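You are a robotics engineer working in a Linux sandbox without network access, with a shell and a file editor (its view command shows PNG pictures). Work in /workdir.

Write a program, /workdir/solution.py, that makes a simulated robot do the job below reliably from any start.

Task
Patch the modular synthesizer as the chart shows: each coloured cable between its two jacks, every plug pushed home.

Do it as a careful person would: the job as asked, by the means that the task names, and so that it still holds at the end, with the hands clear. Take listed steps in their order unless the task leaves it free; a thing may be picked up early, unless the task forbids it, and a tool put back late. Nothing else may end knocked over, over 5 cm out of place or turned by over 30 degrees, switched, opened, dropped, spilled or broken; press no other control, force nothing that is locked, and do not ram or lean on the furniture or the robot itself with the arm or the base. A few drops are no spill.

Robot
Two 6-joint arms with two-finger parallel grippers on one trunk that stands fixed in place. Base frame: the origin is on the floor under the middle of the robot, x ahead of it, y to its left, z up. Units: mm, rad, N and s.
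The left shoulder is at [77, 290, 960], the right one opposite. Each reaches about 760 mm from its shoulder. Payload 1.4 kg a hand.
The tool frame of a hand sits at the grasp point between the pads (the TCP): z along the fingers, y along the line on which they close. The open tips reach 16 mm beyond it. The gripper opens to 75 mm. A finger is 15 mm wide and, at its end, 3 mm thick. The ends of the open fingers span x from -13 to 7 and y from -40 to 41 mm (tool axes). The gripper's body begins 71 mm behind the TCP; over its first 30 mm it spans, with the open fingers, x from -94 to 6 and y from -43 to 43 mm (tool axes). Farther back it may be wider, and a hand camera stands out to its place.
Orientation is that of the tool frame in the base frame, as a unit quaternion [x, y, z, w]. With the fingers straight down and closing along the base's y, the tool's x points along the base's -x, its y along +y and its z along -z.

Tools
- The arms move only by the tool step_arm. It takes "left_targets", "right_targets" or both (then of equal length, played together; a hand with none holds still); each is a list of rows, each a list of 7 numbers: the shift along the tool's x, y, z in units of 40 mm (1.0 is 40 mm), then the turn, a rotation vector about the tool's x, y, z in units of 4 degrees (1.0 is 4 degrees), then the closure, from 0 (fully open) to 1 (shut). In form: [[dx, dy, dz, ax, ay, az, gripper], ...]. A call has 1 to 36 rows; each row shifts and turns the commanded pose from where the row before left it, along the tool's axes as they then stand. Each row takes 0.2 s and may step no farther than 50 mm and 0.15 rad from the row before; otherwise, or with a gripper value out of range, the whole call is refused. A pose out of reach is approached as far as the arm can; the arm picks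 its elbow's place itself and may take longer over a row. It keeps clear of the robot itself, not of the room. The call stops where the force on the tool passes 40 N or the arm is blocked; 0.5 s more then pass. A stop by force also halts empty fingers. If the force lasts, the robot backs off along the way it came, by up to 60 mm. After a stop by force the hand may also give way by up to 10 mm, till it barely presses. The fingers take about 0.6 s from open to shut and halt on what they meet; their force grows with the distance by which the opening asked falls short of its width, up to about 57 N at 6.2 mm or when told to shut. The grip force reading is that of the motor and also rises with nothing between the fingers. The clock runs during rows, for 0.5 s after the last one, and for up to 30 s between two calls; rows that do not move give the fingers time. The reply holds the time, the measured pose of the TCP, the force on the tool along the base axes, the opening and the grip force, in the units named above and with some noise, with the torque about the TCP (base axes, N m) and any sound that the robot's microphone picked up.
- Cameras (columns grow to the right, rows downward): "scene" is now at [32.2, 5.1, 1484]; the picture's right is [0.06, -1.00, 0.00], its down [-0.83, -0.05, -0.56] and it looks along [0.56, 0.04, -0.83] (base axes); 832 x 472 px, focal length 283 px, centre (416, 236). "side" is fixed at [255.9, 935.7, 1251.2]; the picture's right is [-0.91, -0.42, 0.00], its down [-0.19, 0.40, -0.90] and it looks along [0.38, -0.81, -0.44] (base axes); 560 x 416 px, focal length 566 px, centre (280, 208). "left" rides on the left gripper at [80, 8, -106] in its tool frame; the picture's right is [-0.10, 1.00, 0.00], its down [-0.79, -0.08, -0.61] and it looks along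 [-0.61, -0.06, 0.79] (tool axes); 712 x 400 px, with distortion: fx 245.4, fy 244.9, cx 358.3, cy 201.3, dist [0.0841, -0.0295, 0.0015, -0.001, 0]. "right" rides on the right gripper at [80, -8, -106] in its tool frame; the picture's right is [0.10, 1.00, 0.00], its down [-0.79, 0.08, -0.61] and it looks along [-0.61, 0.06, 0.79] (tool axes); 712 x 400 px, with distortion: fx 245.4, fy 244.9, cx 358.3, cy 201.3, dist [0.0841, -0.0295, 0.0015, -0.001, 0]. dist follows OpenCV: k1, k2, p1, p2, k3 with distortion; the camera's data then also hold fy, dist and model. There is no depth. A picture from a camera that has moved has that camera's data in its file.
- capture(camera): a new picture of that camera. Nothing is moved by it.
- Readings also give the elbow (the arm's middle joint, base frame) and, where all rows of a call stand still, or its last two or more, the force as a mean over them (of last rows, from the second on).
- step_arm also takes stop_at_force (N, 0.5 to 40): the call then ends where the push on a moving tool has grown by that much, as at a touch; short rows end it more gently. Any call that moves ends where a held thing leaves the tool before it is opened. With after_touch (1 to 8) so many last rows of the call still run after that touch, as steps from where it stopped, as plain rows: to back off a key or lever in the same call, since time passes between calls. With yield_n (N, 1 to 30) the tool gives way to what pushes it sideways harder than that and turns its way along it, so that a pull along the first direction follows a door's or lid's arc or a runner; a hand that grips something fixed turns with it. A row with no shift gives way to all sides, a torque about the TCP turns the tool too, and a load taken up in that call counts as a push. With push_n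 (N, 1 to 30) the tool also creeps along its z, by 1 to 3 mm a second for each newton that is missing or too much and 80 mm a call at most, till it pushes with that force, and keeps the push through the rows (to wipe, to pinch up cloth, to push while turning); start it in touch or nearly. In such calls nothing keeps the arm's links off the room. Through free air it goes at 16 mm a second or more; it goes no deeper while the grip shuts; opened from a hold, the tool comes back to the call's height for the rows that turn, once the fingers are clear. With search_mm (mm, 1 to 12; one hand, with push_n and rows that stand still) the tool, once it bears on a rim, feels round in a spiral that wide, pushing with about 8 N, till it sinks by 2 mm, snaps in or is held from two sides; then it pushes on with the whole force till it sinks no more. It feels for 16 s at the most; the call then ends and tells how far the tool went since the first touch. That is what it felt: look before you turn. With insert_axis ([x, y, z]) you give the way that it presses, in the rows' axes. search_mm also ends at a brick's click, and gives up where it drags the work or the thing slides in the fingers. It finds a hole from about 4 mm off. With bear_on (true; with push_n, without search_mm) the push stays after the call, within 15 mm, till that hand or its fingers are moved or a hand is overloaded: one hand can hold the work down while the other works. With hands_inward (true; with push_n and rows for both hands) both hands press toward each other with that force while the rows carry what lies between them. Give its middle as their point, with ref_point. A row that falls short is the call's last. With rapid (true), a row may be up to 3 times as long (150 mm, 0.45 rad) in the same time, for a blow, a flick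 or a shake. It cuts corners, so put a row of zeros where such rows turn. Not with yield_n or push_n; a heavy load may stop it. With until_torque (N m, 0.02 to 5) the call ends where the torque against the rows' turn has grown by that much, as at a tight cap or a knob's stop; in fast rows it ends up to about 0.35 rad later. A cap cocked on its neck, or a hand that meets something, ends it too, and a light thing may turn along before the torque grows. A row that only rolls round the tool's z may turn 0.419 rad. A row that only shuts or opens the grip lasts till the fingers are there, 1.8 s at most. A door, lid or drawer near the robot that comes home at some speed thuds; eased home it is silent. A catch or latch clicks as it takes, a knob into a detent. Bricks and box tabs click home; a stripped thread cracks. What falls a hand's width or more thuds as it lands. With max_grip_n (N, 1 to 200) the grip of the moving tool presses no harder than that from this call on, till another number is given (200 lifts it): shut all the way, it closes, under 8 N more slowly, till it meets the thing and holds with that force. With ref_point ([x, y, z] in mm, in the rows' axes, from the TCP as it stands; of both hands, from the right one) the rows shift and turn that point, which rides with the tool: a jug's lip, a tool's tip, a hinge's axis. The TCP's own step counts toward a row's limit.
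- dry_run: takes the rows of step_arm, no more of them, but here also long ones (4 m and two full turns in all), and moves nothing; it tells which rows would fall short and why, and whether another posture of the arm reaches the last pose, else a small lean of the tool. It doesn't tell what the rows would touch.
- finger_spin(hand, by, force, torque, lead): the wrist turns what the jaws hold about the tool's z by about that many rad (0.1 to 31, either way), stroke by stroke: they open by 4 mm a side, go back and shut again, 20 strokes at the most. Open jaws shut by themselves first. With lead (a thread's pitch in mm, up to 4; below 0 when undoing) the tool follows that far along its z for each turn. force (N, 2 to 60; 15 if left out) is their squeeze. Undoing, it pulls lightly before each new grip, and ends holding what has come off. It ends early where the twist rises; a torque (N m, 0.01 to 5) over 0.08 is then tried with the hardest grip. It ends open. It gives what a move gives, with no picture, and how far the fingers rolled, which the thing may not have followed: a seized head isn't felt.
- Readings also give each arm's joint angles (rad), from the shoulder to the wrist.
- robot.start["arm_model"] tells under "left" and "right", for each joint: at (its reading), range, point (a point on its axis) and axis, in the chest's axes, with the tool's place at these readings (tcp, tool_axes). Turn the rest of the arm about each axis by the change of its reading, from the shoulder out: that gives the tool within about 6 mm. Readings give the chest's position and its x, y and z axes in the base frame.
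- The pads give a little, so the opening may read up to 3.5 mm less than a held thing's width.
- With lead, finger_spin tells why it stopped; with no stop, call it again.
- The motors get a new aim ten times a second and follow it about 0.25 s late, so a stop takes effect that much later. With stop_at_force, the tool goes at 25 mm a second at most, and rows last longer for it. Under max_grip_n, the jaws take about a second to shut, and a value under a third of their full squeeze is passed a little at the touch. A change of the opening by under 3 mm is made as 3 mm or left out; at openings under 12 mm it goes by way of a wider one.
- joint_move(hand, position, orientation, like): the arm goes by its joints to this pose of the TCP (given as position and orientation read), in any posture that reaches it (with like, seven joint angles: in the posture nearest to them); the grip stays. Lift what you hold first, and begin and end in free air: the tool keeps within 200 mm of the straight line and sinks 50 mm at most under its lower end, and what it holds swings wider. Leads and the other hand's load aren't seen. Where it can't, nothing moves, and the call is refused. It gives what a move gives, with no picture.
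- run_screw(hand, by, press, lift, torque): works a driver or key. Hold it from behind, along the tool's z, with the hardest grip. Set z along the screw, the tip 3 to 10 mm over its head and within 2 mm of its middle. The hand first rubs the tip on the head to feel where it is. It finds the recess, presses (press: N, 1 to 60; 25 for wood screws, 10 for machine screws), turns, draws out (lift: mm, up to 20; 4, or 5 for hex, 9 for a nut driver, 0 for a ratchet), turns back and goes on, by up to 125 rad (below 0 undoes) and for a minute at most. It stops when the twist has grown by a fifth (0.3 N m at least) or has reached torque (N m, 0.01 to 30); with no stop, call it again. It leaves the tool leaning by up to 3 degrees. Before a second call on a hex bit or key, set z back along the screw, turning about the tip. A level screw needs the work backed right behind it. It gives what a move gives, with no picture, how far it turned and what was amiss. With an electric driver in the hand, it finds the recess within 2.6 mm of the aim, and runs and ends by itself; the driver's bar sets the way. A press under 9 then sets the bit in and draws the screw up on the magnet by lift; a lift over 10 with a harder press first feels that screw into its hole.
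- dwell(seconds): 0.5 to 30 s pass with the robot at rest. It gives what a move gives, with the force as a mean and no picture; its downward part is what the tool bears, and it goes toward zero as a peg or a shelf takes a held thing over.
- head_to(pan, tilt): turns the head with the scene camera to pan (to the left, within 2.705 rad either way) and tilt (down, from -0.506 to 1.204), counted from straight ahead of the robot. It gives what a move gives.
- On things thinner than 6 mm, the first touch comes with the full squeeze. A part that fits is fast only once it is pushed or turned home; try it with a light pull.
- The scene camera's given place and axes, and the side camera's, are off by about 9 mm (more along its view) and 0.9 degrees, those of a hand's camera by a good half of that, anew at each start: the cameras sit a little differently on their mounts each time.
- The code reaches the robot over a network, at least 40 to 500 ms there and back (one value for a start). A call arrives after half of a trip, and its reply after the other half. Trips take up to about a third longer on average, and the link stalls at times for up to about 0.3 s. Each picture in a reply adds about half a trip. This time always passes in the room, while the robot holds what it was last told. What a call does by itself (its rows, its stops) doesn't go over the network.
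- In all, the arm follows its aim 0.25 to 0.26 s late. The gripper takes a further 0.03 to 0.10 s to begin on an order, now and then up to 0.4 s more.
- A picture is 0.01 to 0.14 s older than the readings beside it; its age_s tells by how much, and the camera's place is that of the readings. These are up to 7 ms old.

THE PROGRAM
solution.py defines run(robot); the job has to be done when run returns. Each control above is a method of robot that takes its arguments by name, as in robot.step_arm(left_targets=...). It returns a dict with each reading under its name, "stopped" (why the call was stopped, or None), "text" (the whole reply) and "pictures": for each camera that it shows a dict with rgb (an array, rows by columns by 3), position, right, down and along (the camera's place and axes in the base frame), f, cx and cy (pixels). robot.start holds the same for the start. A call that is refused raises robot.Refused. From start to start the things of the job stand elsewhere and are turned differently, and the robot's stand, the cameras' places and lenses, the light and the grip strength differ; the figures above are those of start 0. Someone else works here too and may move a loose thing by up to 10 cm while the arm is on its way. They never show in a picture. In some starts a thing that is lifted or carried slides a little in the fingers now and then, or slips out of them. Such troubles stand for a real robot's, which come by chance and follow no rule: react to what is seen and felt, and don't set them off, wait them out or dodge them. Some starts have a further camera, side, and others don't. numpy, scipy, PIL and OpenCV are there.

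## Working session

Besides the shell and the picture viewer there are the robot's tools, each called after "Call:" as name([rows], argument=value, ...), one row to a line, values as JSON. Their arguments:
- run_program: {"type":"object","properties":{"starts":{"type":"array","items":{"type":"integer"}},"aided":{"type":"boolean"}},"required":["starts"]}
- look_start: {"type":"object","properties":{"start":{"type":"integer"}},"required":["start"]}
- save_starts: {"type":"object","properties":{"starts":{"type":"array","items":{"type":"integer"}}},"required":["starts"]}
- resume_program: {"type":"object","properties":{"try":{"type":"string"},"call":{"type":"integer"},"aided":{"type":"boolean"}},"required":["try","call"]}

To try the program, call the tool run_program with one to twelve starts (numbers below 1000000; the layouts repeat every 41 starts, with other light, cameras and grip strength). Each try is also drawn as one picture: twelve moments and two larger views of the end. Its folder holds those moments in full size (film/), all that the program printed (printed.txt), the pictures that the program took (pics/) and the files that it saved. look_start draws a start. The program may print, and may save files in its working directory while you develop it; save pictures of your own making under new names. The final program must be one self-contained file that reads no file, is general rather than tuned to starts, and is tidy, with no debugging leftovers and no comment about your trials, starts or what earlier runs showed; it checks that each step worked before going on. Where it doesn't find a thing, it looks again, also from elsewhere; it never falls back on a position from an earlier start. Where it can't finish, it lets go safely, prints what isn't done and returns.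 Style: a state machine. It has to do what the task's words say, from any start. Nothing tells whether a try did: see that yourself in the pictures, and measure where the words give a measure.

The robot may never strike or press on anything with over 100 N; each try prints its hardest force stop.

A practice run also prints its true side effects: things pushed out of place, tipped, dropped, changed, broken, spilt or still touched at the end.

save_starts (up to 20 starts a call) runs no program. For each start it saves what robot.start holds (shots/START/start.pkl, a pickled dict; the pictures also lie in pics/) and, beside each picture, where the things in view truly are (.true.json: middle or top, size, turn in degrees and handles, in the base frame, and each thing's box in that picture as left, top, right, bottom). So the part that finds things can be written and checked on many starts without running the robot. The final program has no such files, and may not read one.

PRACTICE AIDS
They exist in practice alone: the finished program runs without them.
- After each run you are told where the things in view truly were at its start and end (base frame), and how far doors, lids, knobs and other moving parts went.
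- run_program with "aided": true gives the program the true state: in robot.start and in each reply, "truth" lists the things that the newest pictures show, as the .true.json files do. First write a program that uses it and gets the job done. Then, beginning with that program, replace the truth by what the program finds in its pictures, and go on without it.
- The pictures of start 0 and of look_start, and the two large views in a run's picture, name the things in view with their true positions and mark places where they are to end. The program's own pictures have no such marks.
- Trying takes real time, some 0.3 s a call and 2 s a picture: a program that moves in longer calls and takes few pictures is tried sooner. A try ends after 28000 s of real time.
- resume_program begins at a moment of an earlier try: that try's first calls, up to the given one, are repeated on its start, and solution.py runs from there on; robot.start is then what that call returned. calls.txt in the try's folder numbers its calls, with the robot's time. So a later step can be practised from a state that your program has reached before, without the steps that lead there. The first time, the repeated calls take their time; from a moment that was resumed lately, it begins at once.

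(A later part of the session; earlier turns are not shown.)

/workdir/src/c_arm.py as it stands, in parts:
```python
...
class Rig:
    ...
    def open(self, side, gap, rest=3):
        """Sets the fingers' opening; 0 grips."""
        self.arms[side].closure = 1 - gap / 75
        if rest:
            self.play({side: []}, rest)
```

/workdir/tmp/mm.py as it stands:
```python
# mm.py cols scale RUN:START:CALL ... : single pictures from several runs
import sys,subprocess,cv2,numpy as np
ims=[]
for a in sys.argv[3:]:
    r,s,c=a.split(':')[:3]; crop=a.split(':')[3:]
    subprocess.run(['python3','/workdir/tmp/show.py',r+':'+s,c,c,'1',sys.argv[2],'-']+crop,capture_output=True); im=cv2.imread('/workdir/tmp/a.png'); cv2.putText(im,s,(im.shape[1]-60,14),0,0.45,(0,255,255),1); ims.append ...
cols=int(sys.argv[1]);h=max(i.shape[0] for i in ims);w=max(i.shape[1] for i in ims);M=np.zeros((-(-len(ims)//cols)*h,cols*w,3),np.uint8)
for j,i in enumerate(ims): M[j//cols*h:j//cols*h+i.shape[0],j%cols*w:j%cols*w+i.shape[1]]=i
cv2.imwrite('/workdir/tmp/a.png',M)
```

```bash
cd /workdir && sed -n 860,1240p solution.py
```

```text
def on_wood(view, plug):
    """Whether a lying plug has the wooden board on both sides of it."""
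    beside = [[[-5, y, along] for along in range(-16, 13, 4)] for y in (-12, -9, 9, 12)]
    rgb = np.float32(view.sample(plug(beside)))
    return np.percentile((rgb[..., 0] - rgb[..., 2]) / (rgb.sum(axis=2) + 10), 60) > 0.09


# ---------------------------------------------------------------- the job

TABLE_Z, BOARD_Z = 740.0, 749.0
PARKED = {"left": Pose([250, 450, 1000], hand_axes(30, 0)), "right": Pose([265, -450, 976], hand_axes(0, 0))}
# The hand's outermost points in the tool frame: fingertips, camera, gripper body and wrist.
HULL = np.array([[0, 0, 16], [104, 0, -100], [104, 0, -130], [75, 0, -100], [-94, 50, -64], [-94, -50, -64],
                 [10, 50, -64], [10, -50, -64], [-44, 0, -200]], float)
# At a hand-over the two hands close at right angles; the left one looks from two places on its way to the plug.
QUARTER_TURN = Pose(R=about_z(90))
LOOKOUTS = (Pose([50, -80, -90]), Pose([35, 0, -12]))
WITHDRAWN = Pose([10, 0, -50])
# How far from the body the right hand takes a lying plug's pin, and a hanging one's.
PIN_HOLD, HANGING_PIN_HOLD = 13.8, 17.5
# The fingers' opening on a pin and on a body.
PIN_GAPS, BODY_GAPS = (0.8, 3.6), (7.0, 10.5)
# The farthest that a cable's two plugs are taken apart, seen from above.
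SPAN = 270.0
# From a lying plug to where its cable's other plug is handed over.
BESIDE = np.array([70.0, 100.0, 95.0])
# A place that suits the right hand.
HANDY_SPOT = np.array([450.0, -120.0, BOARD_Z])
# Where the left hand holds a cable up, and about where the free plug then hangs.
HOLD_UP, DANGLE = np.array([510.0, -10.0, 1310.0]), np.array([530.0, -20.0, 990.0])
# A plug is pushed again if it seems to stand out farther than this: from close by, and from afar.
PROUD, PROUD_FROM_AFAR = 1.3, 3.5
SETBACKS_PER_CABLE, REGRIPS, INSPECTIONS = 20, 2, 4


class Setback(Exception):
    """A step did not work; the job goes on from what is then in the hands. A long attempt counts for several."""

    def __init__(self, reason, weight=1):
        super().__init__(reason)
        self.weight = weight


class Job:
    """The state machine. Each state is a method that returns the name of the next one.

    The right hand picks a plug up by its pin and holds it out; the left hand takes it by its body and plugs it in.
    A cable's second plug is picked up before the first is carried off, so that nothing is dragged."""

    def __init__(self, robot):
        self.robot = robot
        self.rig = Rig(robot)
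        self.known = self.rig.known
        self.chart, self.patch = None, {}
        self.plugged, self.abandoned = set(), set()
        self.colour, self.jack, self.loose = None, None, []
        self.panel_lost = False
        self.grips = {"left": None, "right": None}
        self.last_seen, self.lanes = np.array([400.0, 0.0, BOARD_Z]), {}
        self.misses, self.drift = [], np.zeros(2)
        self.setbacks = dict.fromkeys([None, *COLOURS], 0)
        self.setbacks_in_a_row = self.regrips = self.inspections = 0

    def work(self, state="survey"):
        while state:
            try:
                state = getattr(self, state)()
            except (Setback, self.robot.Refused) as setback:
                print(f"{self.colour or 'start'}, {state}: {setback}")
                weight = getattr(setback, "weight", 1)
                self.setbacks[self.colour] += weight
                self.setbacks_in_a_row += weight
                state = "recover" if self.setbacks[self.colour] < SETBACKS_PER_CABLE + 8 else "report"

    # ------------------------------------------------------------ helpers

    def open_jacks(self):
        return [jack for jack in self.patch[self.colour] if jack not in self.plugged]

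    def jack_place(self, jack):
        return self.known.panel()(JACKS[jack])

    def standing(self, jack, offset=(0, 0, 0)):
        """The pose of a plug that is home in a jack, or offset from there in the panel's axes."""
        panel = self.known.panel()
        return Pose(panel(JACKS[jack] + offset), hand_axes(heading(panel.R[:, 0]), 0))

    def hold(self, jack):
        """The left hand's pose on a plug for this jack, in the plug's frame: the farther the jack, the more it leans."""
        for lean in range(25, 60, 3):
            hold = grasp(lean, -17, 8)
            if self.rig.spare("left", self.standing(jack, (5, 0, PIN + 18)) @ hold) > 0.3:
                break
        return hold

    def plug_in(self, side):
        return self.rig.pose(side) @ self.grips[side]

    def headroom(self, pose, floor):
        """How far the hand keeps above a level, and off the robot's platform, the synthesizer, its plugs and the chart."""
        points = pose(HULL)
        x, _, z = points.T
        panel, chart = self.known.panel().inv()(points), self.chart.inv()(points)
        return min((z - floor).min(), np.maximum(x - 175, z - 895).min(),
                   np.max([*(np.abs(panel[:, :2]) - [95, 195]).T, panel[:, 2] - 15], axis=0).min(),
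                   np.max([*(np.abs(panel[:, :2]) - [95, 155]).T, panel[:, 2] - 50], axis=0).min(),
                   np.max([chart[:, 0] - 150, np.abs(chart[:, 1]) - 260, chart[:, 2] - 40], axis=0).min())

    def can_take(self, side, pose, floor, spare=0.05):
        return self.rig.spare(side, pose) > spare and self.headroom(pose, floor) > 0

    def note_grip(self, side, plug):
        """Notes the pose of the plug that a hand has just taken, in the hand's frame; None if it has let go."""
        self.grips[side] = plug and centred(plug)
        self.setbacks_in_a_row = 0

    def check_grips(self):
        for side, grip in self.grips.items():
            if grip and self.rig.arms[side].gap < 0.5:
                self.note_grip(side, None)
                raise Setback(f"the plug slipped out of the {side} hand")

    def move(self, goals, **options):
        reply = self.rig.move(goals, **options)
        if reply["stopped"]:
            self.rig.play({side: [] for side in goals}, 2)
        self.check_grips()
        if reply["stopped"] or "would meet" in reply["text"]:
            raise Setback("a hand was stopped on its way")

    def park_empty_hands(self):
        goals = {side: PARKED[side] for side, grip in self.grips.items() if not grip}
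        if goals:
            self.move(goals)

    def travel(self, side, goal, floor, rest=2):
        """Moves a hand to a pose, by way of a higher one if it would dip under a level on the way."""
        route = self.rig.route(side, goal)
        if min(self.headroom(route(u), floor) for u in np.linspace(0.2, 0.8, 7)) < 0:
            self.move({side: route(0.5).shifted([0, 0, 50])})
        self.move({side: goal}, rest=rest)

    def lift(self, side, height, **options):
        self.move({side: self.rig.pose(side).shifted(UP * height)}, **options)

    def press(self, side, depth, step, force):
        """Lowers a hand until it meets this force."""
        aim = self.rig.arms[side].aim
        self.rig.play({side: [aim.shifted(-UP * d) for d in np.arange(step, depth + step, step)]}, stop_at_force=force)
        self.check_grips()

    def scene_view(self, pan, tilt):
        self.robot.head_to(pan=pan, tilt=tilt)
        return View(self.robot.capture(camera="scene")["pictures"]["scene"])

    def panel_view(self, strict=True):
        """A view from the left hand; if `strict`, it has to show the panel where it is thought to be."""
        view = self.rig.look("left")
        found = self.known.sight_panel(view)
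        if strict and not found:
            self.panel_lost = True
            raise Setback("the synthesizer is not seen where it was")
        return self.rig.placed(view)

    # ------------------------------------------------------------ getting to know the scene

    def survey(self):
        """Finds the synthesizer and reads the chart, with the arms out of the way."""
        for side in SIDES:
            self.rig.open(side, 0, 0)
        self.move(PARKED)
        for pan, tilt in ((0.3, 0.8), (0.5, 0.65), (0.0, 0.9), (0.9, 0.85), (-0.5, 0.8)):
            view = self.scene_view(pan, tilt)
            panel = search_panel(view, Pose([520 * np.cos(pan), 150 + 520 * np.sin(pan), PANEL_Z]), np.arange(-60, 61, 3))
            reading = panel and read_chart(view, panel)
            if reading:
                self.known.place_panel(panel)
                self.chart, self.patch = reading
                return "calibrate"
        print("The synthesizer and its chart were not found.")
        return "report"

    def viewpoints(self, side, count):
        """Hand poses that show the panel from postures as unlike as possible, the best view of it first."""
        random, panel, mount = np.random.default_rng(0), self.known.panel(), self.known.mount(side)
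        poses, joints, overview = [], [], []
        for trial in range(6000):
            R = hand_axes(*random.uniform([-100, -15, -50], [100, 85, 50]))
            sight = unit(R @ mount.R @ [random.uniform(-0.5, 0.5), random.uniform(-0.5, -0.15), 1])
            target = panel([-15, random.uniform(-110, 70), 0])
            pose = Pose(target - sight * random.uniform(160, 280 + trial / 20) - R @ mount.p, R)
            if sight[2] < -0.42 and self.can_take(side, pose, 860, 0.12):
                local = (pose @ mount).inv()(panel(LANDMARKS))
                x, y = local[:, 0] / local[:, 2], local[:, 1] / local[:, 2]
                seen = np.sum((local[:, 2] > 0) & (np.abs(x) < 1.2) & (y > -0.7) & (y < 0.9 * np.abs(x) - 0.2) & (y < 0.3))
                if seen >= 12:
                    poses.append(pose)
                    joints.append(self.known.joints(side, pose) * [1.5, 1.5, 1.5, 1, 1, 0.8])
                    overview.append(seen - 10 * sight[2])
            if len(poses) >= 150:
                break
        if not poses:
            raise Setback(f"the {side} hand cannot get a view of the panel")
        joints, chosen = np.array(joints), [int(np.argmax(overview))]
        while len(chosen) < min(count, len(poses)):
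            chosen.append(int(np.argmax(np.linalg.norm(joints[:, None] - joints[chosen], axis=2).min(axis=1))))
        for i in range(1, len(chosen)):
            chosen[i:] = sorted(chosen[i:], key=lambda j: norm(joints[j] - joints[chosen[i - 1]]))
        return [poses[i] for i in chosen]

    def calibrate(self):
        """Learns how each hand and its camera truly lie, from views of the panel."""
        first = self.known.panel()
        for side, count in (("left", 9), ("right", 7)):
            casts = []
            for pose in self.viewpoints(side, count):
                self.travel(side, pose, 840, rest=1)
                view = self.rig.look(side)
                if self.known.sight_panel(view):
                    casts.append(self.rig.placed(view).cast(self.known.panel()(GREY_SPOTS)))
            self.travel(side, PARKED[side] if side == "left" else Pose([350, -100, 950], hand_axes(0, 0)), 840, 0)
            if len(casts) < count - 3:
                raise Setback(f"the {side} hand's camera did not make out the panel")
            self.rig.arms[side].cast *= np.median(casts, axis=0) / np.median(casts, axis=0).min()
        self.known.revise()
        self.chart = self.chart.shifted(self.known.panel().p - first.p)
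        return "decide"

    def decide(self):
        """Chooses the next step from what is plugged in and what is in the hands."""
        if any(self.grips.values()) and (self.colour in self.abandoned or self.setbacks_in_a_row > 3):
            return "set_down"
        if self.colour is None or self.colour in self.abandoned or not self.open_jacks():
            waiting = [colour for colour, jacks in self.patch.items()
                       if colour not in self.abandoned and not self.plugged.issuperset(jacks)]
            if not waiting:
                return "inspect"
            self.colour, self.loose = waiting[0], []
        if self.grips["right"] and not self.grips["left"]:
            return "present"
        if sum(grip is not None for grip in self.grips.values()) == len(self.open_jacks()):
            return "carry"
        if len(self.open_jacks()) == 1:
            return "unplug"
        if self.grips["left"]:
            return "pick" if self.loose and not self.setbacks_in_a_row else "hang"
        return "pick" if self.loose else "find"

    # ------------------------------------------------------------ picking up

    def viewpoint(self, R, spot, height):
        """The right hand's pose with these axes that shows a spot beyond its fingers, from `height` above it."""
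        mount = self.known.mount("right")
        sight = R @ mount.R @ [0, -0.5, 1]
        return Pose(spot + sight * height / sight[2] - R @ mount.p, R)

    def look_down(self, spot, height):
        """A view of a spot from above; None if it is out of reach."""
        swivel = heading(spot - self.rig.arms["right"].kinematics.points[0])
        for share, lean in ((0, -10), (0, 0), (0.5, 0), (0.5, 15), (1, 0), (1, 15), (1, 30), (1, 45)):
            pose = self.viewpoint(hand_axes(share * swivel, lean), spot, height)
            if self.can_take("right", pose, 790):
                self.travel("right", pose, 800, rest=1)
                return self.rig.look("right")
        return None

    def plugs_near(self, spot, reach, height):
        """Looks down on a spot. Returns the loose plugs of the present cable that the right hand can pick up there."""
        view = self.look_down(spot, height)
        if view is None:
            return []
        plugs = []
        for plug, score in lying_plugs(view, self.colour, BOARD_Z + 5, spot, reach):
            if not on_wood(view, plug):
                plug = Pose(view.on_level(view.project(plug.p), TABLE_Z + 5), plug.R)
            held = self.grips["left"] and norm(view.project(plug.p) - view.project(self.plug_in("left").p)) < 25
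            off_synthesizer = np.any(np.abs(self.known.panel().inv()(plug.p)[:2]) > [90, 190])
            if score > 0.7 and not held and off_synthesizer and (self.pin_grasp(plug) or self.shift_plan(plug)):
                plugs.append(plug)
        return plugs[:2]

    def can_reach_down(self, pose):
        return all(self.can_take("right", pose.shifted(UP * lift), TABLE_Z - 8) for lift in (0, 25))

    def pin_grasp(self, plug, along=PIN_HOLD, tilts=(25, 20, 30, 15, 35, 10)):
        """The right hand's pose on the pin of a lying plug; None if there is none."""
        return next(filter(self.can_reach_down, (plug @ grasp(90 + tilt, along, 11.5) for tilt in tilts)), None)

    def shift_plan(self, plug):
        """For a plug whose pin cannot be taken where it lies: a hold on its body, and a motion to a better place."""
        middle = plug @ Pose([0, 0, -12])
        holds = list(filter(self.can_reach_down, (middle @ Pose(R=about_x(flip)) @ grasp(90 + tilt, 0, 11.5)
                                                  for tilt in (0, -15, 15, -30, 30) for flip in (0, 180))))
        way, swing = unit((HANDY_SPOT - middle.p) * [1, 1, 0]), wrap(195 - heading(plug.R[:, 2]))
        for share, distance in product((1.0, 0.7, 0.4), (40, 70, 100)):
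            motion = Pose(middle.p + distance * way, about_z(share * swing)) @ Pose(-middle.p)
            for hold in holds if self.pin_grasp(motion @ plug, tilts=[25]) else []:
                if self.can_reach_down(motion @ hold):
                    return hold, motion
        return None

    def close_on(self, goal):
        """Lowers the open right hand until it touches, again if friction stops it short, and shuts it. Returns the opening."""
        self.move({"right": goal.shifted(UP * 16)}, rest=1)
        self.rig.settle("right", goal.shifted(UP * 10), 1.2)
        for depth in (27, 12, 12):
            self.press("right", depth, 3, 6)
            if self.rig.pose("right").p[2] < goal.p[2] + 3.8:
                break
        self.rig.open("right", 0, 4)
        return self.rig.arms["right"].gap

    def find(self):
        """Looks for the present cable's plugs: where plugs were last seen, then all over the table."""
        self.rig.open("right", 18, 0)
        elsewhere = [np.array([x, y, BOARD_Z]) for y in (-300, -100, 100) for x in (350, 550)]
        for spot in (self.last_seen + [0, -40, 0], *elsewhere):
            self.loose = sorted(self.plugs_near(spot, 250, 250), key=lambda plug: -plug.p[1])
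            if self.loose:
                return "pick"
        raise Setback("no plug is in sight and in reach", 5)

    def pick(self):
        """The right hand takes a lying plug by its pin."""
        rig = self.rig
        expected = self.loose.pop(0)
        rig.open("right", 18, 0)
        for _ in range(3):
            plugs = self.plugs_near(expected.p, 150, 170) or self.plugs_near(expected.p + [80, 0, 0], 200, 220)
            if not plugs:
                raise Setback("the plug is no longer where it was")
            plug, *others = sorted(plugs, key=lambda plug: norm(plug.p - expected.p))
            if norm(plug.p - expected.p) < 45:
                break
            expected = plug
        self.last_seen = plug.p
        if not self.grips["left"]:
            self.loose = others or self.loose
            self.lanes.setdefault(self.colour, plug.p)
        if not self.pin_grasp(plug) or self.setbacks_in_a_row > 1 and self.shift_plan(plug):
            self.loose.insert(0, plug)
            return "hang" if self.grips["left"] else "shift"
        for along in PIN_HOLD + np.array([0, 3, 6]):
            gap = self.close_on(self.pin_grasp(plug, along) or self.pin_grasp(plug).shifted(plug.R[:, 2] * (along - PIN_HOLD)))
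            if PIN_GAPS[0] < gap < PIN_GAPS[1]:
                self.note_grip("right", rig.pose("right").inv() @ plug)
                self.move({"right": rig.pose("right").shifted([10, 0, 70])})
                return "decide"
            rig.open("right", 18, 2)
            if gap <= PIN_GAPS[0]:
                break
        self.loose.append(plug)
        raise Setback("the fingers did not get the pin")

    def shift(self):
        """The right hand moves a lying plug by its body to where its pin can be taken."""
        rig = self.rig
        plug = self.loose.pop(0)
        hold, motion = self.shift_plan(plug)
        self.setbacks[self.colour] += 1
        rig.open("right", 24, 0)
        if not BODY_GAPS[0] < self.close_on(hold) < BODY_GAPS[1]:
            rig.open("right", 24, 2)
            raise Setback("the fingers did not get the plug's body")
        hold = rig.pose("right")
        self.lift("right", 16)
        if norm(turn_vector(motion.R)) > 0.7:
            # Drawn forward at the end, the plug has its cable straight behind it and does not spring back.
            self.move({"right": (motion @ hold).shifted(45 * UP - 90 * (motion @ plug).R[:, 2])}, pace=20)
        self.move({"right": (motion @ hold).shifted(UP * 14)}, pace=20, rest=1)
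        self.press("right", 33, 3, 6)
        rig.open("right", 22, 2)
        self.lift("right", 50)
        self.loose.insert(0, motion @ plug)
        self.setbacks_in_a_row = 0
        return "pick" if self.setbacks[self.colour] < SETBACKS_PER_CABLE else "recover"

    # ------------------------------------------------------------ handing over

    def station(self, wanted, places):
        """The right hand's pose at the place nearest to the wanted one where the left hand can take its plug."""
```

```bash
cd /workdir && sed -n 1240,1600p solution.py
```

```text
        """The right hand's pose at the place nearest to the wanted one where the left hand can take its plug."""
        held, hold = self.grips["right"], self.hold(self.open_jacks()[1 if self.grips["left"] else 0])
        for place in sorted(places, key=lambda place: norm(place - wanted)):
            for yaw, lean in ((75, 60), (75, 75), (60, 45), (75, 45), (90, 75), (90, 60), (60, 60)):
                R = hand_axes(yaw, lean)
                pose = Pose(place - R @ held.p, R)
                poses = [("right", pose), ("right", pose @ WITHDRAWN)]
                poses += [("left", pose @ held @ QUARTER_TURN @ shift @ hold) for shift in (Pose(), *LOOKOUTS)]
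                if all(self.can_take(side, each, 800, 0.25) for side, each in poses):
                    return pose
        raise Setback("there is no place where both hands can meet")

    def station_by_panel(self):
        """A station within the cable's reach of its first jack, clear of the left hand at work there."""
        jack = self.jack_place([*(self.plugged & set(self.patch[self.colour])), *self.open_jacks()][0])
        places = level_grid(jack, (300, 300), 20, 920).reshape(-1, 3)
        places = places[(np.linalg.norm((places - jack)[:, :2], axis=1) < SPAN) & (places[:, 1] < jack[1] - 120)]
        return self.station(jack + [-20, -170, 130], places)

    def present(self):
        """The right hand holds its plug out, and the left hand comes to look at it."""
        if len(self.open_jacks()) == 2:
            wanted = self.loose[0].p + BESIDE if self.loose else self.plug_in("right").p
            pose = self.station(wanted, level_grid(wanted, (130, 130), 20, max(wanted[2], 849)).reshape(-1, 3))
        else:
            pose = self.station_by_panel()
        self.rig.open("left", 40, 0)
        lookout = pose @ self.grips["right"] @ QUARTER_TURN @ LOOKOUTS[0] @ self.hold(self.open_jacks()[0])
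        self.move({"right": pose, "left": lookout}, rest=2)
        return "take"

    def take(self):
        """The left hand measures the plug from two sides and takes it by its body."""
        rig, hold = self.rig, self.hold(self.open_jacks()[0])
        views, guess = [rig.look("left")], self.plug_in("right") @ QUARTER_TURN
        plug, score = fit_plug(views, self.colour, guess, [2, 4, 4, 8, 2])
        self.move({"left": plug @ LOOKOUTS[1] @ hold}, rest=2)
        views.append(rig.look("left"))
        plug, score = fit_plug(views, self.colour, plug, [4, 2, 3, 4, 2])
        if score < 0.5:
            raise Setback("the plug is not seen in the right hand")
        held = rig.pose("right").inv() @ plug
        rig.open("left", 22, 0)
        self.move({"left": plug @ hold}, pace=10, rest=1)
        rig.settle("left", plug @ hold, 1.2)
        carried = rig.pose("left").inv() @ rig.pose("right") @ held
        rig.open("left", 0, 4)
        if not BODY_GAPS[0] < rig.arms["left"].gap < BODY_GAPS[1]:
            rig.open("left", 30, 2)
            self.move({"left": plug @ LOOKOUTS[1] @ hold}, pace=20)
            raise Setback("the left hand did not get the plug")
        self.note_grip("left", carried)
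        self.note_grip("right", None)
        rig.open("right", 18, 2)
        self.move({"right": rig.pose("right") @ WITHDRAWN})
        return "decide"

    # ------------------------------------------------------------ plugging in

    def over(self, height, offset=(0, 0)):
        """The left hand's pose with the pin's tip at this height over the jack."""
        return self.standing(self.open_jacks()[0], (*offset, PIN + height)) @ self.grips["left"].inv()

    def tip(self, known=None):
        """Where the pin's tip is from the jack, in the panel's axes."""
        known = known or self.known
        plug = known.panel().inv() @ known.hand("left", self.rig.arms["left"].joints) @ self.grips["left"]
        return plug([0, 0, PIN]) - JACKS[self.open_jacks()[0]]

    def carry(self):
        """Brings the plug high over its jack, with the cable's other end following, and checks the panel's place."""
        rig, goals = self.rig, {"left": self.over(130)}
        if self.grips["right"]:
            goals["right"] = self.station_by_panel()
            if rig.pose("right").p[2] < 880:
                self.move({"left": rig.pose("left").shifted([0, 30, 80]), "right": rig.pose("right").shifted(UP * 80)})
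        elif norm(rig.pose("right").p - rig.pose("left").p) < 150:
            goals["right"] = rig.pose("right").shifted([0, -60, 0])
        self.move(goals)
        self.move({"left": self.over(70, (-15, 0))}, pace=25, rest=1)
        self.panel_view()
        self.misses, self.regrips, rig.heard_snap = [], 0, False
        return "aim"

    def aim(self):
        """Measures the panel and the plug's front end in one picture, from over a bare spot beside the jack."""
        rig, jack = self.rig, JACKS[self.open_jacks()[0]]
        crowd = sum(np.sign(JACKS[other][1] - jack[1]) for other in self.plugged if norm(JACKS[other] - jack) < 40)
        aside = np.array([0.0, -6.0 if crowd > 0 else 6.0])
        self.drift = aside / 6
        if rig.spare("left", self.over(18, aside)) < 0.05:
            raise Setback("the jack is out of reach with this hold")
        self.move({"left": self.over(18, aside)}, pace=25, stop_at_force=22)
        rig.play({"left": []}, 1)
        # From this close, plugs and cables may hide the landmarks; a second attempt relies on the view from higher up.
        view, guess = self.panel_view(strict=not self.setbacks_in_a_row), self.plug_in("left")
        plug, score = fit_plug([view], self.colour, guess, [0.1, 2, 4, 0.1, 0.1], whole=False)
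        if score > 0.3:
            self.grips["left"] = rig.pose("left").inv() @ plug
        rig.settle("left", self.over(15, aside), 2.0, 2)
        return "touch"

    def look_in_touch(self):
        """A view while the pin bears on the panel, and the calibration as it is under that load."""
        view, loaded = self.rig.look("left"), copy.copy(self.known)
        found = loaded.sight_panel(view)
        return view.at(loaded.camera("left", view.joints)), loaded

    def touch(self):
        """Sets the pin's tip on the panel. That tells how far it is along the camera's line of sight to it."""
        for force in (6, 8):
            self.press("left", 40, 2.5, force)
            if self.tip()[2] < 4:
                break
        view, loaded = self.look_in_touch()
        hand = loaded.hand("left", view.joints)
        tip = (hand @ self.grips["left"])([0, 0, PIN])
        spot = view.on_level(view.project(tip), PANEL_Z)
        if norm(spot - tip) > 12:
            raise Setback("the pin did not come down on the panel")
        self.grips["left"] = self.grips["left"].shifted(hand.R.T @ (spot - tip))
        return "probe"

    def likeliest_offset(self):
        """Where to put the tip next, from the jack, seeing that it did not go in at the earlier places."""
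        grid = level_grid((0, 0), (8.25, 8.25), 0.5, 0)[..., :2]
        belief = (1 + np.sum((grid / [1.8, 1.1]) ** 2, axis=2)) ** -2
        for miss in self.misses:
            belief *= 1 - 0.9 * np.exp(-(np.sum((grid - miss) ** 2, axis=2) / 1.8) ** 2)
        return grid.reshape(-1, 2)[np.argmax(cv2.GaussianBlur(belief, (0, 0), 1.6))]

    def probe(self):
        """Tries the pin at the likeliest place with a light push."""
        offset = self.likeliest_offset() - self.drift
        self.lift("left", 6 - self.tip()[2], pace=10)
        self.move({"left": self.over(5, offset)}, pace=10)
        self.rig.settle("left", self.over(3.5, offset), 0.9, 5)
        before = self.tip()
        self.press("left", 28, 2, 7)
        if -2.5 <= self.tip()[2] < -0.7:
            self.press("left", 20, 1.5, 10)
        if self.tip()[2] < -2.5:
            return "seat"
        view, loaded = self.look_in_touch()
        self.misses.append(self.tip(loaded)[:2])
        self.drift += 0.5 * (np.clip(self.misses[-1] - before[:2], -2, 2) - self.drift)
        if len(self.misses) > 15:
            raise Setback("the pin does not find the jack", 2)
        if len(self.misses) % 6:
            return "probe"
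        self.lift("left", 12, pace=10)
        return "aim"

    def seat(self):
        """Pushes the plug harder and harder until it snaps home, and once more; then lets go of it."""
        for force in (17, 24, 30):
            home = self.rig.heard_snap
            self.press("left", 30, 1.5, force)
            if home and force > 17:
                break
        if not self.rig.heard_snap and (self.regrips or self.tip()[2] > 4 - PIN):
            raise Setback("the plug does not snap home")
        self.jack = self.open_jacks()[0]
        self.plugged.add(self.jack)
        self.note_grip("left", None)
        self.rig.open("left", 18, 2)
        self.move({"left": self.rig.pose("left").shifted(self.known.panel().R @ [-25, 0, 70])}, pace=20, rest=1)
        return "verify"

    def protrusion(self, view, colour, jack):
        """How far a plug stands out of a jack; None if none is seen there."""
        plug, score = fit_plug([view], colour, self.standing(jack, (0, 0, 3)), [0.1, 1, 4, 3, 0.1])
        return plug.p[2] - PANEL_Z if score > 0.55 else None

    def verify(self):
        """Takes the plug afresh for another push unless it has snapped and is seen to be home."""
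        height = self.protrusion(self.panel_view(), self.colour, self.jack) or 0.0
        if not self.rig.heard_snap or height > PROUD and self.regrips < REGRIPS:
            self.regrips += 1
            self.grip_standing(self.jack, height)
            return "seat"
        self.lift("left", 60)
        return "decide"

    def grip_standing(self, jack, height):
        """The left hand takes hold of a plug that stands in a jack."""
        rig, hold = self.rig, self.hold(jack)
        rig.open("left", 20, 0)
        self.move({"left": self.standing(jack, (-10, 0, height + 35)) @ hold}, pace=25, rest=1)
        self.panel_view()
        plug = self.standing(jack, (0, 0, height))
        self.move({"left": plug @ hold}, pace=10, rest=1)
        rig.settle("left", plug @ hold, 1.2)
        rig.open("left", 0, 4)
        self.plugged.discard(jack)
        if not BODY_GAPS[0] < rig.arms["left"].gap < BODY_GAPS[1]:
            rig.open("left", 18, 2)
            raise Setback("there is no plug to take hold of")
        self.note_grip("left", rig.pose("left").inv() @ plug)
        self.patch[self.colour].sort(key=lambda other: other != jack)

    # ------------------------------------------------------------ making good

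    def recover(self):
        """Lifts the hands clear after a setback; gives a cable up after too many."""
        rig = self.rig
        goals = {side: rig.pose(side).shifted(UP * np.clip(930 - rig.pose(side).p[2], 0, 70)) for side in SIDES}
        self.move(goals, pace=20, rest=2)
        if self.colour is None:
            self.known.reset()
            return "survey" if self.setbacks[None] < 3 else "finish"
        if self.setbacks[self.colour] >= SETBACKS_PER_CABLE:
            self.abandoned.add(self.colour)
        elif self.panel_lost:
            return "relocate"
        self.park_empty_hands()
        return "decide"

    def relocate(self):
        """Looks for the synthesizer anew: with the left hand's camera from two heights, and with the head's."""
        for rise in (0, 70):
            self.lift("left", rise, rest=1)
            view, before = self.rig.look("left"), self.known.panel()
            for source in ("memory", "hand", "head"):
                trial = copy.copy(self.known)
                trial.state, trial.covariance = trial.state.copy(), trial.covariance.copy()
                if source != "memory":
                    wide = view if source == "hand" else self.scene_view(np.radians(heading(before.p)), 0.8)
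                    panel = search_panel(wide, before, np.arange(-45, 46, 3))
                    if not panel:
                        continue
                    trial.place_panel(panel)
                if trial.sight_panel(view):
                    self.known = self.rig.known = trial
                    self.panel_lost = False
                    return "decide"
        raise Setback("the synthesizer is not found")

    def unplug(self):
        """Pulls a cable's one plug out again, to get at its other end."""
        jack, = self.plugged & set(self.patch[self.colour])
        self.move({"right": PARKED["right"]})
        self.travel("left", self.standing(jack, (-25, 0, 120)) @ self.hold(jack), 860, rest=1)
        self.panel_view()
        self.grip_standing(jack, 0.0)
        self.lift("left", 40, pace=8)
        return "decide"

    def hang(self):
        """The left hand holds its cable up until the free plug hangs in the air; turned another way each time."""
        self.loose, here = [], self.rig.pose("left").p
        self.park_empty_hands()
        self.move({"left": Pose([min(here[0], 480), here[1], 1140], hand_axes(-45, 60))}, pace=30)
        yaw, roll = ((-35, 100), (-35, -100), (-80, 100), (-80, -100))[self.setbacks_in_a_row % 4]
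        self.move({"left": Pose(HOLD_UP, hand_axes(yaw, 100) @ about_z(roll))}, pace=25, rest=10)
        return "catch"

    def catching_frame(self, plug):
        """A hanging plug's frame, turned to where the right hand can take its pin, and that hold; None if there is none."""
        for angle in (115, 105, 95, 88):
            for yaw in (45, 60, 30, 75, 15, 90, 0, 105, -15):
                frame, hold = plug_frame(plug.p, plug.R[:, 2], about_z(yaw)[:, 1]), grasp(angle, HANGING_PIN_HOLD, 6)
                if all(self.can_take("right", frame @ hold @ Pose([0, 0, -back]), 800, 0.1) for back in (0, 90)):
                    return frame, hold
        return None

    def catch(self):
        """The right hand looks at the hanging plug from three sides and takes it by its pin."""
        rig, views = self.rig, []
        rig.open("right", 26, 0)
        for yaw in (85, 55, 20):
            self.move({"right": self.viewpoint(hand_axes(yaw, 62), DANGLE, 80)}, rest=2)
            views.append(rig.look("right"))
        found = hanging_plugs(views, self.colour, DANGLE)
        plan = next(filter(None, (self.catching_frame(plug) for plug, score in found if score > 0.6)), None)
        if not plan:
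            raise Setback("the free plug does not hang where it can be taken")
        plug, hold = plan
        self.move({"right": plug @ hold @ Pose([0, 0, -90])})
        self.move({"right": plug @ hold @ Pose([0, 0, -35])}, pace=20, rest=2)
        plug, score = fit_plug([rig.look("right")], self.colour, plug, [1.5, 4, 4, 6, 2])
        for _ in range(4 if score > 0.4 else 0):
            self.move({"right": plug @ hold}, pace=10, rest=1)
            rig.settle("right", plug @ hold, 1.2)
            rig.open("right", 0, 4)
            gap = rig.arms["right"].gap
            if PIN_GAPS[0] < gap < PIN_GAPS[1]:
                self.note_grip("right", rig.pose("right").inv() @ plug)
                self.move({"left": Pose(plug.p + [0, 180, 170], hand_axes(-20, 45))}, pace=25)
                return "decide"
            rig.open("right", 26, 4)
            sight = unit(plug.p - (rig.pose("right") @ self.known.mount("right")).p)
            plug = plug.shifted(sight * (7 if gap <= PIN_GAPS[0] else -5))
        self.move({"right": plug @ hold @ Pose([0, 0, -90])})
        raise Setback("the fingers did not get the hanging plug's pin")

    def set_down(self):
        """Sets a held plug down on the table, to be taken afresh or left: on the cleared board if its other end is loose."""
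        side, panel = "left" if self.grips["left"] else "right", self.known.panel()
        self.park_empty_hands()
        spot = panel([-140, panel.inv()(self.rig.pose(side).p)[1], 0])
        if len(self.open_jacks()) == 2 and not all(self.grips.values()):
            spot = self.last_seen = np.mean(list(self.lanes.values()), axis=0) - [0, 15, 0]
        R = hand_axes(heading(spot - self.rig.arms[side].kinematics.points[0]), 10)
        self.move({side: Pose([*spot[:2], 910], R)}, pace=25)
        self.move({side: Pose([*spot[:2], 810], R)}, pace=25, rest=1)
        self.press(side, 70, 4, 8)
        self.note_grip(side, None)
        self.rig.open(side, 30)
        self.lift(side, 130)
        self.park_empty_hands()
        self.loose = []
        return "decide"

    # ------------------------------------------------------------ finishing

    def inspect(self):
        """Looks at every plug once more, from three places."""
        self.inspections += 1
        self.move({"right": PARKED["right"]})
        heights = {(colour, jack): [] for colour, jacks in self.patch.items() for jack in jacks if jack in self.plugged}
        for y in (-100, 0, 100):
            self.travel("left", self.standing("FILTER CUTOFF", (-110, y, 110)) @ grasp(25, -17, 8), 860, rest=1)
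            view = self.panel_view()
            for (colour, jack), seen in heights.items():
                height = self.protrusion(view, colour, jack) if abs(JACKS[jack][1] - y) < 140 else None
                seen += [] if height is None else [height]
        for (colour, jack), seen in heights.items():
            if min(seen, default=99) > PROUD_FROM_AFAR:
                print(f"{colour}: the plug in {jack} does not seem to be home")
                if self.inspections < INSPECTIONS:
                    self.colour, self.loose, self.regrips, self.rig.heard_snap = colour, [], 0, True
                    self.grip_standing(jack, min(seen, default=0.0))
                    return "seat"
                self.plugged.discard(jack)
        return "finish"

    def finish(self):
        self.move({side: self.rig.pose(side).shifted(UP * 50) for side in SIDES})
        self.move(PARKED)
        return "report"

    def report(self):
        for side in SIDES:
            self.rig.open(side, 30)
        missing = [f"{colour} in {jack}" for colour, jacks in self.patch.items() for jack in jacks if jack not in self.plugged]
        print("The patch is complete." if self.patch and not missing else "Not done: " + (", ".join(missing) or "all of it"))
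        return None


def run(robot):
    Job(robot).work()
```

```bash
cd /workdir && cat final.sh build.sh; python3 -m pyflakes solution.py; awk 'length > 120 {print FILENAME": "FNR": "length}' solution.py; grep -n "placed(\|settle(" solution.py; grep -n "#D" src/*.py | head -60
```

```text
#!/bin/bash
cd /workdir
cat src/0_doc.py src/a_head.py src/b_panel.py src/c_arm.py src/d_plug.py src/e_job.py src/y_run.py | grep -v '#D$' | python3 -c "
import sys,re
s=sys.stdin.read()
s=re.sub(r'\n{4,}','\n\n\n',s)
open('solution.py','w').write(s)"
python3 -c "import ast;ast.parse(open('solution.py').read())"
python3 -m pyflakes solution.py 2>/dev/null
wc solution.py
#!/bin/bash
# usage: build.sh [checkpoint [state]]
cd /workdir
cat src/a_head.py src/b_panel.py src/c_arm.py src/d_plug.py src/e_job.py src/z_dev.py > solution.py
echo "RESUME='$( [ -n "$1" ] && realpath $1)';RESUME_STATE='$2'" >> solution.py
[ -f tmp/extra.py ] && cat tmp/extra.py >> solution.py
python3 -c "import ast;ast.parse(open('solution.py').read())"
solution.py: 360: 121
solution.py: 502: 121
solution.py: 522: 121
solution.py: 555: 123
solution.py: 562: 124
solution.py: 565: 121
solution.py: 599: 122
solution.py: 610: 125
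solution.py: 657: 122
solution.py: 681: 123
solution.py: 822: 125
solution.py: 831: 121
solution.py: 948: 121
solution.py: 959: 123
solution.py: 1033: 122
solution.py: 1054: 123
solution.py: 1162: 127
solution.py: 1203: 127
solution.py: 1498: 124
solution.py: 1537: 125
solution.py: 1585: 127
solution.py: 1586: 125
643:        return self.placed(view)
645:    def placed(self, view, state=None):
713:    def settle(self, side, goal, within=0.8, tries=4):
1022:        return self.rig.placed(view)
1079:                    casts.append(self.rig.placed(view).cast(self.known.panel()(GREY_SPOTS)))
1164:        self.rig.settle("right", goal.shifted(UP * 10), 1.2)
1284:        rig.settle("left", plug @ hold, 1.2)
1339:        rig.settle("left", self.over(15, aside), 2.0, 2)
1376:        self.rig.settle("left", self.over(3.5, offset), 0.9, 5)
1432:        rig.settle("left", plug @ hold, 1.2)
1523:            rig.settle("right", plug @ hold, 1.2)
src/b_panel.py:104:    log("panel", score, panel.p, heading(panel.R[:, 0]))  #D
src/b_panel.py:221:    log("chart", score)  #D
src/e_job.py:59:            checkpoint(self, state)  #D
src/e_job.py:64:                log("SETBACK", state, setback); snap("side", "scene")  #D
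src/e_job.py:155:        log("landmarks", found)  #D
src/e_job.py:217:            log(side, len(casts), np.median(casts, axis=0))  #D
src/e_job.py:224:        log(self.known.panel().p, heading(self.known.panel().R[:, 0]))  #D
src/e_job.py:272:            log("   lying", plug.p, heading(plug.R[:, 2]), score, on_wood(view, plug))  #D
src/e_job.py:279:        note("lying", view, plugs=plugs)  #D
src/e_job.py:311:        log("gap", self.rig.arms["right"].gap, goal.R.T @ (self.rig.pose("right").p - goal.p))  #D
src/e_job.py:337:        compare(self.colour, plug)  #D
src/e_job.py:409:        log("station", pose.p, pose.R[:, 2])  #D
src/e_job.py:420:        note("take", views[0], plug=plug, guess=guess)  #D
src/e_job.py:424:        note("take", views[1], plug=plug, guess=guess); log("take", score, (guess.inv() @ plug).p, np.degrees(turn_vector((guess.inv() @ plug).R))); compare(self.colour, plug)  #D
src/e_job.py:433:        log("gaps", rig.arms["left"].gap, rig.arms["right"].gap)  #D
src/e_job.py:484:        note("aim", view, plug=plug, guess=guess); log("aim", score, (guess.inv() @ plug).p); compare(self.colour, plug)  #D
src/e_job.py:494:        log("   found", found, "moved", self.tip(loaded) - self.tip())  #D
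src/e_job.py:507:        note("touch", view, guess=hand @ self.grips["left"], points=[spot])  #D
src/e_job.py:511:        log("TOUCH", spot - tip, self.tip(loaded)); compare(self.colour, hand @ self.grips["left"])  #D
src/e_job.py:530:        log("aimed", offset, "at", before, "pressed", self.tip())  #D
src/e_job.py:533:            log("again", self.tip())  #D
src/e_job.py:539:        note("miss", view, guess=loaded.hand("left", view.joints) @ self.grips["left"]); log("MISS", self.tip(loaded)); compare(self.colour, loaded.hand("left", view.joints) @ self.grips["left"])  #D
src/e_job.py:552:            log("seat", self.tip(), self.rig.arms["left"].force, self.rig.heard_snap); compare(self.colour, self.plug_in("left"))  #D
src/e_job.py:567:        note("seated", view, plug=plug); log("   standing", jack, score, plug.p[2] - PANEL_Z)  #D
src/e_job.py:651:        snap("side", "scene")  #D
src/e_job.py:671:        log("hanging", [(plug.p, plug.R[:, 2], round(score, 2)) for plug, score in found[:4]]); [note("hanging%d" % i, view, plugs=[f[0] for f in found[:3]]) for i, view in enumerate(views)]  #D
src/e_job.py:676:        compare(self.colour, plug)  #D
src/e_job.py:680:        log("close", score, (plan[0].inv() @ plug).p, hold.R[:, 2], (plug @ hold).R[:, 2]); compare(self.colour, plug)  #D
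src/e_job.py:686:            log("caught", gap); snap("right")  #D
src/e_job.py:741:        snap("side", "scene")  #D
python3.13: No module named pyflakes
```

```bash
cd /workdir && python3 tmp/mm.py 3 2 40:462234:80 40:462234:206 40:103900:66 40:103900:110 40:103900:131 40:103900:147; cat tmp/chaos.py
```

```text
import random as _r
JOB=[None]; STATE=[None]; FAULTS=[0]; RND=_r.Random(os.urandom(8)); MAXF=2
P_DROP=dict(pick=0.04,present=0.06,take=0.025,carry=0.05,aim=0.02,probe=0.004,verify=0.03,hang=0.03,catch=0.005)
_ck=checkpoint
def checkpoint(job,state):
    JOB[0]=job; STATE[0]=state; _ck(job,state)
    if FAULTS[0]>=MAXF: return
    if state=='probe' and RND.random()<0.015:
        job.setbacks_in_a_row=3; log('FAULT bad hold'); FAULTS[0]+=1; job.probe=lambda: (job.__dict__.pop('probe'), (_ for _ in ()).throw(Setback('fake')))
    if state=='take' and RND.random()<0.02:
        job.setbacks_in_a_row=3; log('FAULT bad R hold'); FAULTS[0]+=1; job.take=lambda: (job.__dict__.pop('take'), (_ for _ in ()).throw(Setback('fake')))
    if state=='seat' and RND.random()<0.03:
        log('FAULT weak push'); FAULTS[0]+=1
        def weak():
            job.__dict__.pop('seat'); job.press=lambda side,depth,step,force: Job.press(job,side,max(1.5,min(depth,job.tip()[2]+11)),step,9)
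            try: return job.seat()
            finally: job.__dict__.pop('press')
        job.seat=weak
_play2=Rig.play
def play2(self,paths,rest=0,**kw):
    job=JOB[0]; held=[s for s in SIDES if job and job.grips[s]]; n=len(next(iter(paths.values())))
    if held and n>=2 and FAULTS[0]<MAXF and RND.random()<P_DROP.get(STATE[0],0):
        k=RND.randint(1,n); side=RND.choice(held); FAULTS[0]+=1
        _play2(self,{s:p[:k] for s,p in paths.items()},0,**kw); log('FAULT drop',side,STATE[0],k,n,self.pose(side).p)
        r=self.robot.step_arm(**{side+'_targets':[[0]*6+[0.65]]*4}); r=_play2(self,{side:[]},4); r['stopped']='fake'; return r
    return _play2(self,paths,rest,**kw)
Rig.play=play2
```

View /workdir/tmp/a.png

```text
read_image /workdir/tmp/a.png failed: ret.returncode=1, ret.stderr=b'convert: the picture is 4272x1600 pixels; each side may be at most 4096\n'
```

```bash
cd /workdir && ls runs/040_start103900 runs/040_start103900/pics | head -150 | tr '\n' ' '; echo; cat tmp/L; grep -n "gap 0\|lying\|FAULT\|SETBACK" runs/040_start103900/log.txt | head -90
```

```text
runs/040_start103900: calls.txt ck_000_survey.pk ck_003_calibrate.pk ck_037_decide.pk ck_037_find.pk ck_039_pick.pk ck_050_decide.pk ck_050_present.pk ck_051_take.pk ck_053_recover.pk ck_055_decide.pk ck_055_set_down.pk ck_062_decide.pk ck_062_find.pk ck_064_pick.pk ck_086_recover.pk ck_088_decide.pk ck_088_pick.pk ck_096_decide.pk ck_096_present.pk ck_097_take.pk ck_106_recover.pk ck_108_decide.pk ck_108_pick.pk ck_127_recover.pk ck_129_decide.pk ck_129_pick.pk ck_143_recover.pk ck_145_decide.pk ck_145_pick.pk ck_147_shift.pk ck_157_recover.pk ck_159_decide.pk ck_159_pick.pk ck_175_recover.pk ck_177_decide.pk ck_177_pick.pk ck_189_decide.pk ck_189_present.pk ck_190_take.pk ck_200_decide.pk ck_200_hang.pk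 ck_205_catch.pk ck_213_recover.pk ck_215_decide.pk ck_215_hang.pk ck_220_catch.pk ck_228_recover.pk ck_230_decide.pk ck_230_hang.pk ck_235_catch.pk ck_243_recover.pk ck_245_decide.pk ck_245_hang.pk ck_250_catch.pk ck_258_recover.pk ck_260_decide.pk ck_260_set_down.pk ck_267_decide.pk ck_267_find.pk ck_283_recover.pk ck_285_decide.pk ck_285_find.pk ck_301_recover.pk ck_303_decide.pk ck_303_find.pk ck_305_pick.pk ck_307_shift.pk ck_321_pick.pk ck_331_decide.pk ck_331_present.pk ck_332_take.pk ck_340_decide.pk ck_340_pick.pk ck_348_carry.pk ck_348_decide.pk ck_352_aim.pk ck_357_touch.pk ck_359_probe.pk ck_365_seat.pk ck_369_verify.pk ck_371_decide.pk ck_371_present.pk ck_372_take.pk ck_379_carry.pk ck_379_decide.pk ck_382_aim.pk ck_386_touch.pk ck_388_probe.pk ck_395_probe.pk ck_402_probe.pk ck_410_probe.pk ck_417_probe.pk ck_423_probe.pk ck_431_aim.pk ck_436_touch.pk ck_438_probe.pk ck_444_seat.pk ck_448_verify.pk ck_450_decide.pk ck_450_find.pk ck_452_pick.pk ck_462_decide.pk ck_462_present.pk ck_463_take.pk ck_473_decide.pk ck_473_pick.pk ck_482_carry.pk ck_482_decide.pk ck_486_aim.pk ck_490_touch.pk ck_492_probe.pk ck_497_probe.pk ck_506_probe.pk ck_514_seat.pk ck_518_verify.pk ck_520_decide.pk ck_520_present.pk ck_521_take.pk ck_529_carry.pk ck_529_decide.pk ck_532_aim.pk ck_536_touch.pk ck_538_probe.pk ck_541_seat.pk ck_545_verify.pk ck_547_decide.pk ck_547_find.pk ck_549_pick.pk ck_558_decide.pk ck_558_present.pk ck_559_take.pk ck_569_decide.pk ck_569_pick.pk ck_577_carry.pk ck_577_decide.pk ck_581_aim.pk ck_585_touch.pk ck_587_probe.pk ck_592_seat.pk ck_596_verify.pk ck_598_decide.pk ck_598_present.pk ck_599_take.pk ck_607_carry.pk ck_607_decide.pk ck_610_aim.pk ck_614_touch.pk ck_616_probe.pk 
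#!/bin/bash
awk -F'[[ ]' -v a=$3 -v b=$4 '$2>=a && $2<=b' /workdir/runs/$(printf %03d $1)_start$2/log.txt | sed -E 's/ w[0-9]+\]/]/; s/ +/ /g' | grep -E "${5:-.}" | cut -c1-${W:-130}
10:[39 t81 w41]    lying [456.42 128.76 754.  ] 167.37 0.93 True
11:[39 t81 w41]    lying [451.95  91.68 753.99] 170.34 0.81 True
13:[41 t84 w43]    lying [452.6   92.55 754.  ] 170.83 1.0 True
14:[41 t84 w43]    lying [457.   129.18 754.  ] 169.64 1.0 True
20:[51 t104 w53] FAULT bad R hold
21:[51 t104 w53] SETBACK take fake
27:[64 t131 w73]    lying [460.77  76.34 754.  ] -133.28 1.0 True
28:[64 t131 w73]    lying [426.23 122.4  754.  ] -139.57 0.98 True
29:[64 t131 w73]    lying [491.14 174.12 754.  ] -135.97 0.77 False
31:[66 t134 w75]    lying [465.53  77.71 754.  ] -137.17 1.0 True
32:[66 t134 w75]    lying [430.91 125.15 754.  ] -144.38 0.98 True
33:[66 t134 w75]    lying [585.84 170.44 754.  ] 29.77 0.75 True
35:[83 t157 w86] gap 0.0 [-2.67  0.72 -2.77]
36:[84 t158 w87] SETBACK pick the fingers did not get the pin
40:[90 t170 w92]    lying [463.4   77.24 754.  ] -133.81 1.0 True
41:[90 t170 w92]    lying [427.04 127.83 754.01] -139.47 0.99 True
42:[90 t170 w92]    lying [573.26 171.31 754.  ] 33.56 0.86 True
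49:[101 t187 w105] FAULT drop right take 3 4 [491.65 183.76 850.88]
50:[104 t192 w108] SETBACK take the plug slipped out of the right hand
54:[110 t204 w113]    lying [455.75 136.69 754.  ] -146.06 0.9 True
55:[110 t204 w113]    lying [459.09 161.46 754.  ] -135.23 0.85 False
56:[110 t204 w113]    lying [492.17 164.27 753.99] -147.09 0.6 False
58:[124 t226 w125] gap 0.0 [-1.45 -1.12 -4.98]
59:[125 t227 w126] SETBACK pick the fingers did not get the pin
63:[131 t238 w131]    lying [458.78 162.75 754.  ] -134.18 0.83 False
64:[131 t238 w131]    lying [455.46 140.98 754.01] -144.34 0.82 False
65:[131 t238 w131]    lying [492.68 194.39 754.  ] -135.68 0.75 True
66:[140 t254 w138] gap 0.0 [-6.57 -0.46 -3.96]
67:[141 t255 w138] SETBACK pick the fingers did not get the pin
71:[147 t267 w143]    lying [465.18 117.62 754.  ] -149.26 1.0 True
72:[147 t267 w143]    lying [467.21 145.1  754.  ] -177.61 0.94 False
73:[147 t267 w143]    lying [568.79 168.63 754.  ] 29.06 0.72 False
75:[154 t279 w151] gap 0.0 [-4.95  0.26 -2.22]
76:[155 t280 w153] SETBACK shift the fingers did not get the plug's body
80:[161 t292 w158]    lying [497.94 164.7  754.01] 178.2 0.91 False
81:[161 t292 w158]    lying [497.2  137.21 754.  ] -159.87 0.9 False
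82:[161 t292 w158]    lying [567.21 166.49 754.  ] 20.63 0.67 False
83:[163 t294 w160]    lying [497.86 164.81 754.01] 178.19 0.88 False
84:[163 t294 w160]    lying [495.71 137.44 754.  ] -159.78 0.85 False
85:[163 t294 w160]    lying [637.92 213.61 754.  ] -148.55 0.69 True
86:[172 t307 w167] gap 0.0 [-10.6   -0.32 -11.81]
87:[173 t308 w168] SETBACK pick the fingers did not get the pin
91:[179 t320 w173]    lying [499.09 129.81 754.01] -151.4 0.94 True
92:[179 t320 w173]    lying [499.05 164.46 754.01] 178.34 0.92 False
93:[179 t320 w173]    lying [639.03 212.36 754.  ] -148.71 0.72 True
105:[211 t376 w228] SETBACK catch the free plug does not hang where it can be taken
111:[226 t405 w263] SETBACK catch the free plug does not hang where it can be taken
117:[241 t435 w297] SETBACK catch the free plug does not hang where it can be taken
123:[256 t465 w333] SETBACK catch the free plug does not hang where it can be taken
129:[269 t493 w359]    lying [430.06  90.69 754.  ] 124.21 0.89 True
130:[269 t493 w359]    lying [446.36  92.94 754.  ] 123.97 0.84 True
131:[269 t493 w359]    lying [489.67  40.3  754.  ] -45.97 0.52 True
132:[275 t502 w363]    lying [430.36  94.92 754.  ] 121.91 0.82 True
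133:[275 t502 w363]    lying [445.47  95.44 754.01] 130.23 0.79 False
134:[277 t506 w365]    lying [430.67  90.75 754.  ] 121.8 0.8 True
135:[277 t506 w365]    lying [446.06  90.58 754.01] 133.35 0.74 False
136:[279 t509 w367]    lying [449.5   89.05 754.01] 129.98 0.74 True
137:[279 t509 w367]    lying [434.7   87.91 754.  ] 120.98 0.74 True
138:[281 t512 w368]    lying [446.07  91.89 754.01] 131.06 0.88 True
139:[281 t512 w368] SETBACK find no plug is in sight and in reach
143:[287 t523 w373]    lying [429.17  90.97 754.  ] 124.01 0.87 True
144:[287 t523 w373]    lying [445.48  93.14 754.  ] 124.13 0.81 True
145:[287 t523 w373]    lying [489.13  40.62 754.  ] -45.96 0.55 True
146:[293 t532 w378]    lying [430.97  94.47 754.  ] 122.3 0.83 True
147:[293 t532 w378]    lying [446.24  95.16 754.01] 130.21 0.78 False
148:[295 t536 w379]    lying [430.44  90.47 754.  ] 121.97 0.81 True
149:[295 t536 w379]    lying [445.78  90.46 754.  ] 132.79 0.75 False
150:[297 t539 w381]    lying [434.21  88.23 754.  ] 120.88 0.75 True
151:[297 t539 w381]    lying [449.02  89.21 754.01] 129.9 0.74 False
152:[299 t542 w383]    lying [445.75  93.04 754.  ] 124.34 1.0 True
153:[299 t542 w383] SETBACK find no plug is in sight and in reach
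157:[305 t552 w388]    lying [441.09  19.71 754.  ] 174.54 0.99 True
158:[305 t552 w388]    lying [446.26  42.49 754.  ] 176.93 0.99 True
159:[305 t552 w388]    lying [490.67  36.61 754.  ] 178.91 0.53 True
161:[307 t555 w389]    lying [443.42  20.97 754.  ] 171.74 0.95 True
162:[307 t555 w389]    lying [448.74  43.46 754.01] 176.09 0.93 True
163:[307 t555 w389]    lying [496.98  36.12 754.  ] 177.56 0.5 True
167:[323 t578 w414]    lying [441.84  20.52 754.  ] -179.32 0.93 True
168:[323 t578 w414]    lying [445.68   7.24 754.  ] 176.33 0.93 True
169:[323 t578 w414]    lying [586.54  31.35 753.99] 10.31 0.51 True
179:[342 t610 w445]    lying [463.46  10.11 754.  ] -136.78 0.92 True
180:[342 t610 w445]    lying [576.32 117.58 753.99] 44.35 0.52 True
181:[342 t610 w445]    lying [490.51  41.72 754.  ] -138.18 0.44 True
260:[452 t770 w599]    lying [438.27 -14.14 754.  ] 175.24 1.0 True
261:[452 t770 w599]    lying [433.55 -47.53 754.  ] 171.27 1.0 True
262:[452 t770 w599]    lying [473.08 188.91 754.  ] 165.27 0.57 False
264:[454 t773 w601]    lying [439.7  -13.79 754.  ] 175.0 1.0 True
265:[454 t773 w601]    lying [434.9  -47.99 754.  ] 173.37 0.97 True
275:[475 t805 w626]    lying [460.99 -36.7  754.  ] -146.61 0.95 True
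329:[549 t919 w739]    lying [ 423.   -118.34  754.  ] 172.95 1.0 True
```

```bash
cd /workdir && python3 tmp/mm.py 2 1.3 40:462234:80 40:462234:206 40:103900:66 40:103900:110 40:103900:131 40:103900:147; python3 -c "
from PIL import Image; print(Image.open('tmp/a.png').size)"; cat tmp/mm.py
```

```text
(1852, 1560)
# mm.py cols scale RUN:START:CALL ... : single pictures from several runs
import sys,subprocess,cv2,numpy as np
ims=[]
for a in sys.argv[3:]:
    r,s,c=a.split(':')[:3]; crop=a.split(':')[3:]
    subprocess.run(['python3','/workdir/tmp/show.py',r+':'+s,c,c,'1',sys.argv[2],'-']+crop,capture_output=True); im=cv2.imread('/workdir/tmp/a.png'); cv2.putText(im,s,(im.shape[1]-60,14),0,0.45,(0,255,255),1); ims.append(im)
cols=int(sys.argv[1]);h=max(i.shape[0] for i in ims);w=max(i.shape[1] for i in ims);M=np.zeros((-(-len(ims)//cols)*h,cols*w,3),np.uint8)
for j,i in enumerate(ims): M[j//cols*h:j//cols*h+i.shape[0],j%cols*w:j%cols*w+i.shape[1]]=i
cv2.imwrite('/workdir/tmp/a.png',M)
```

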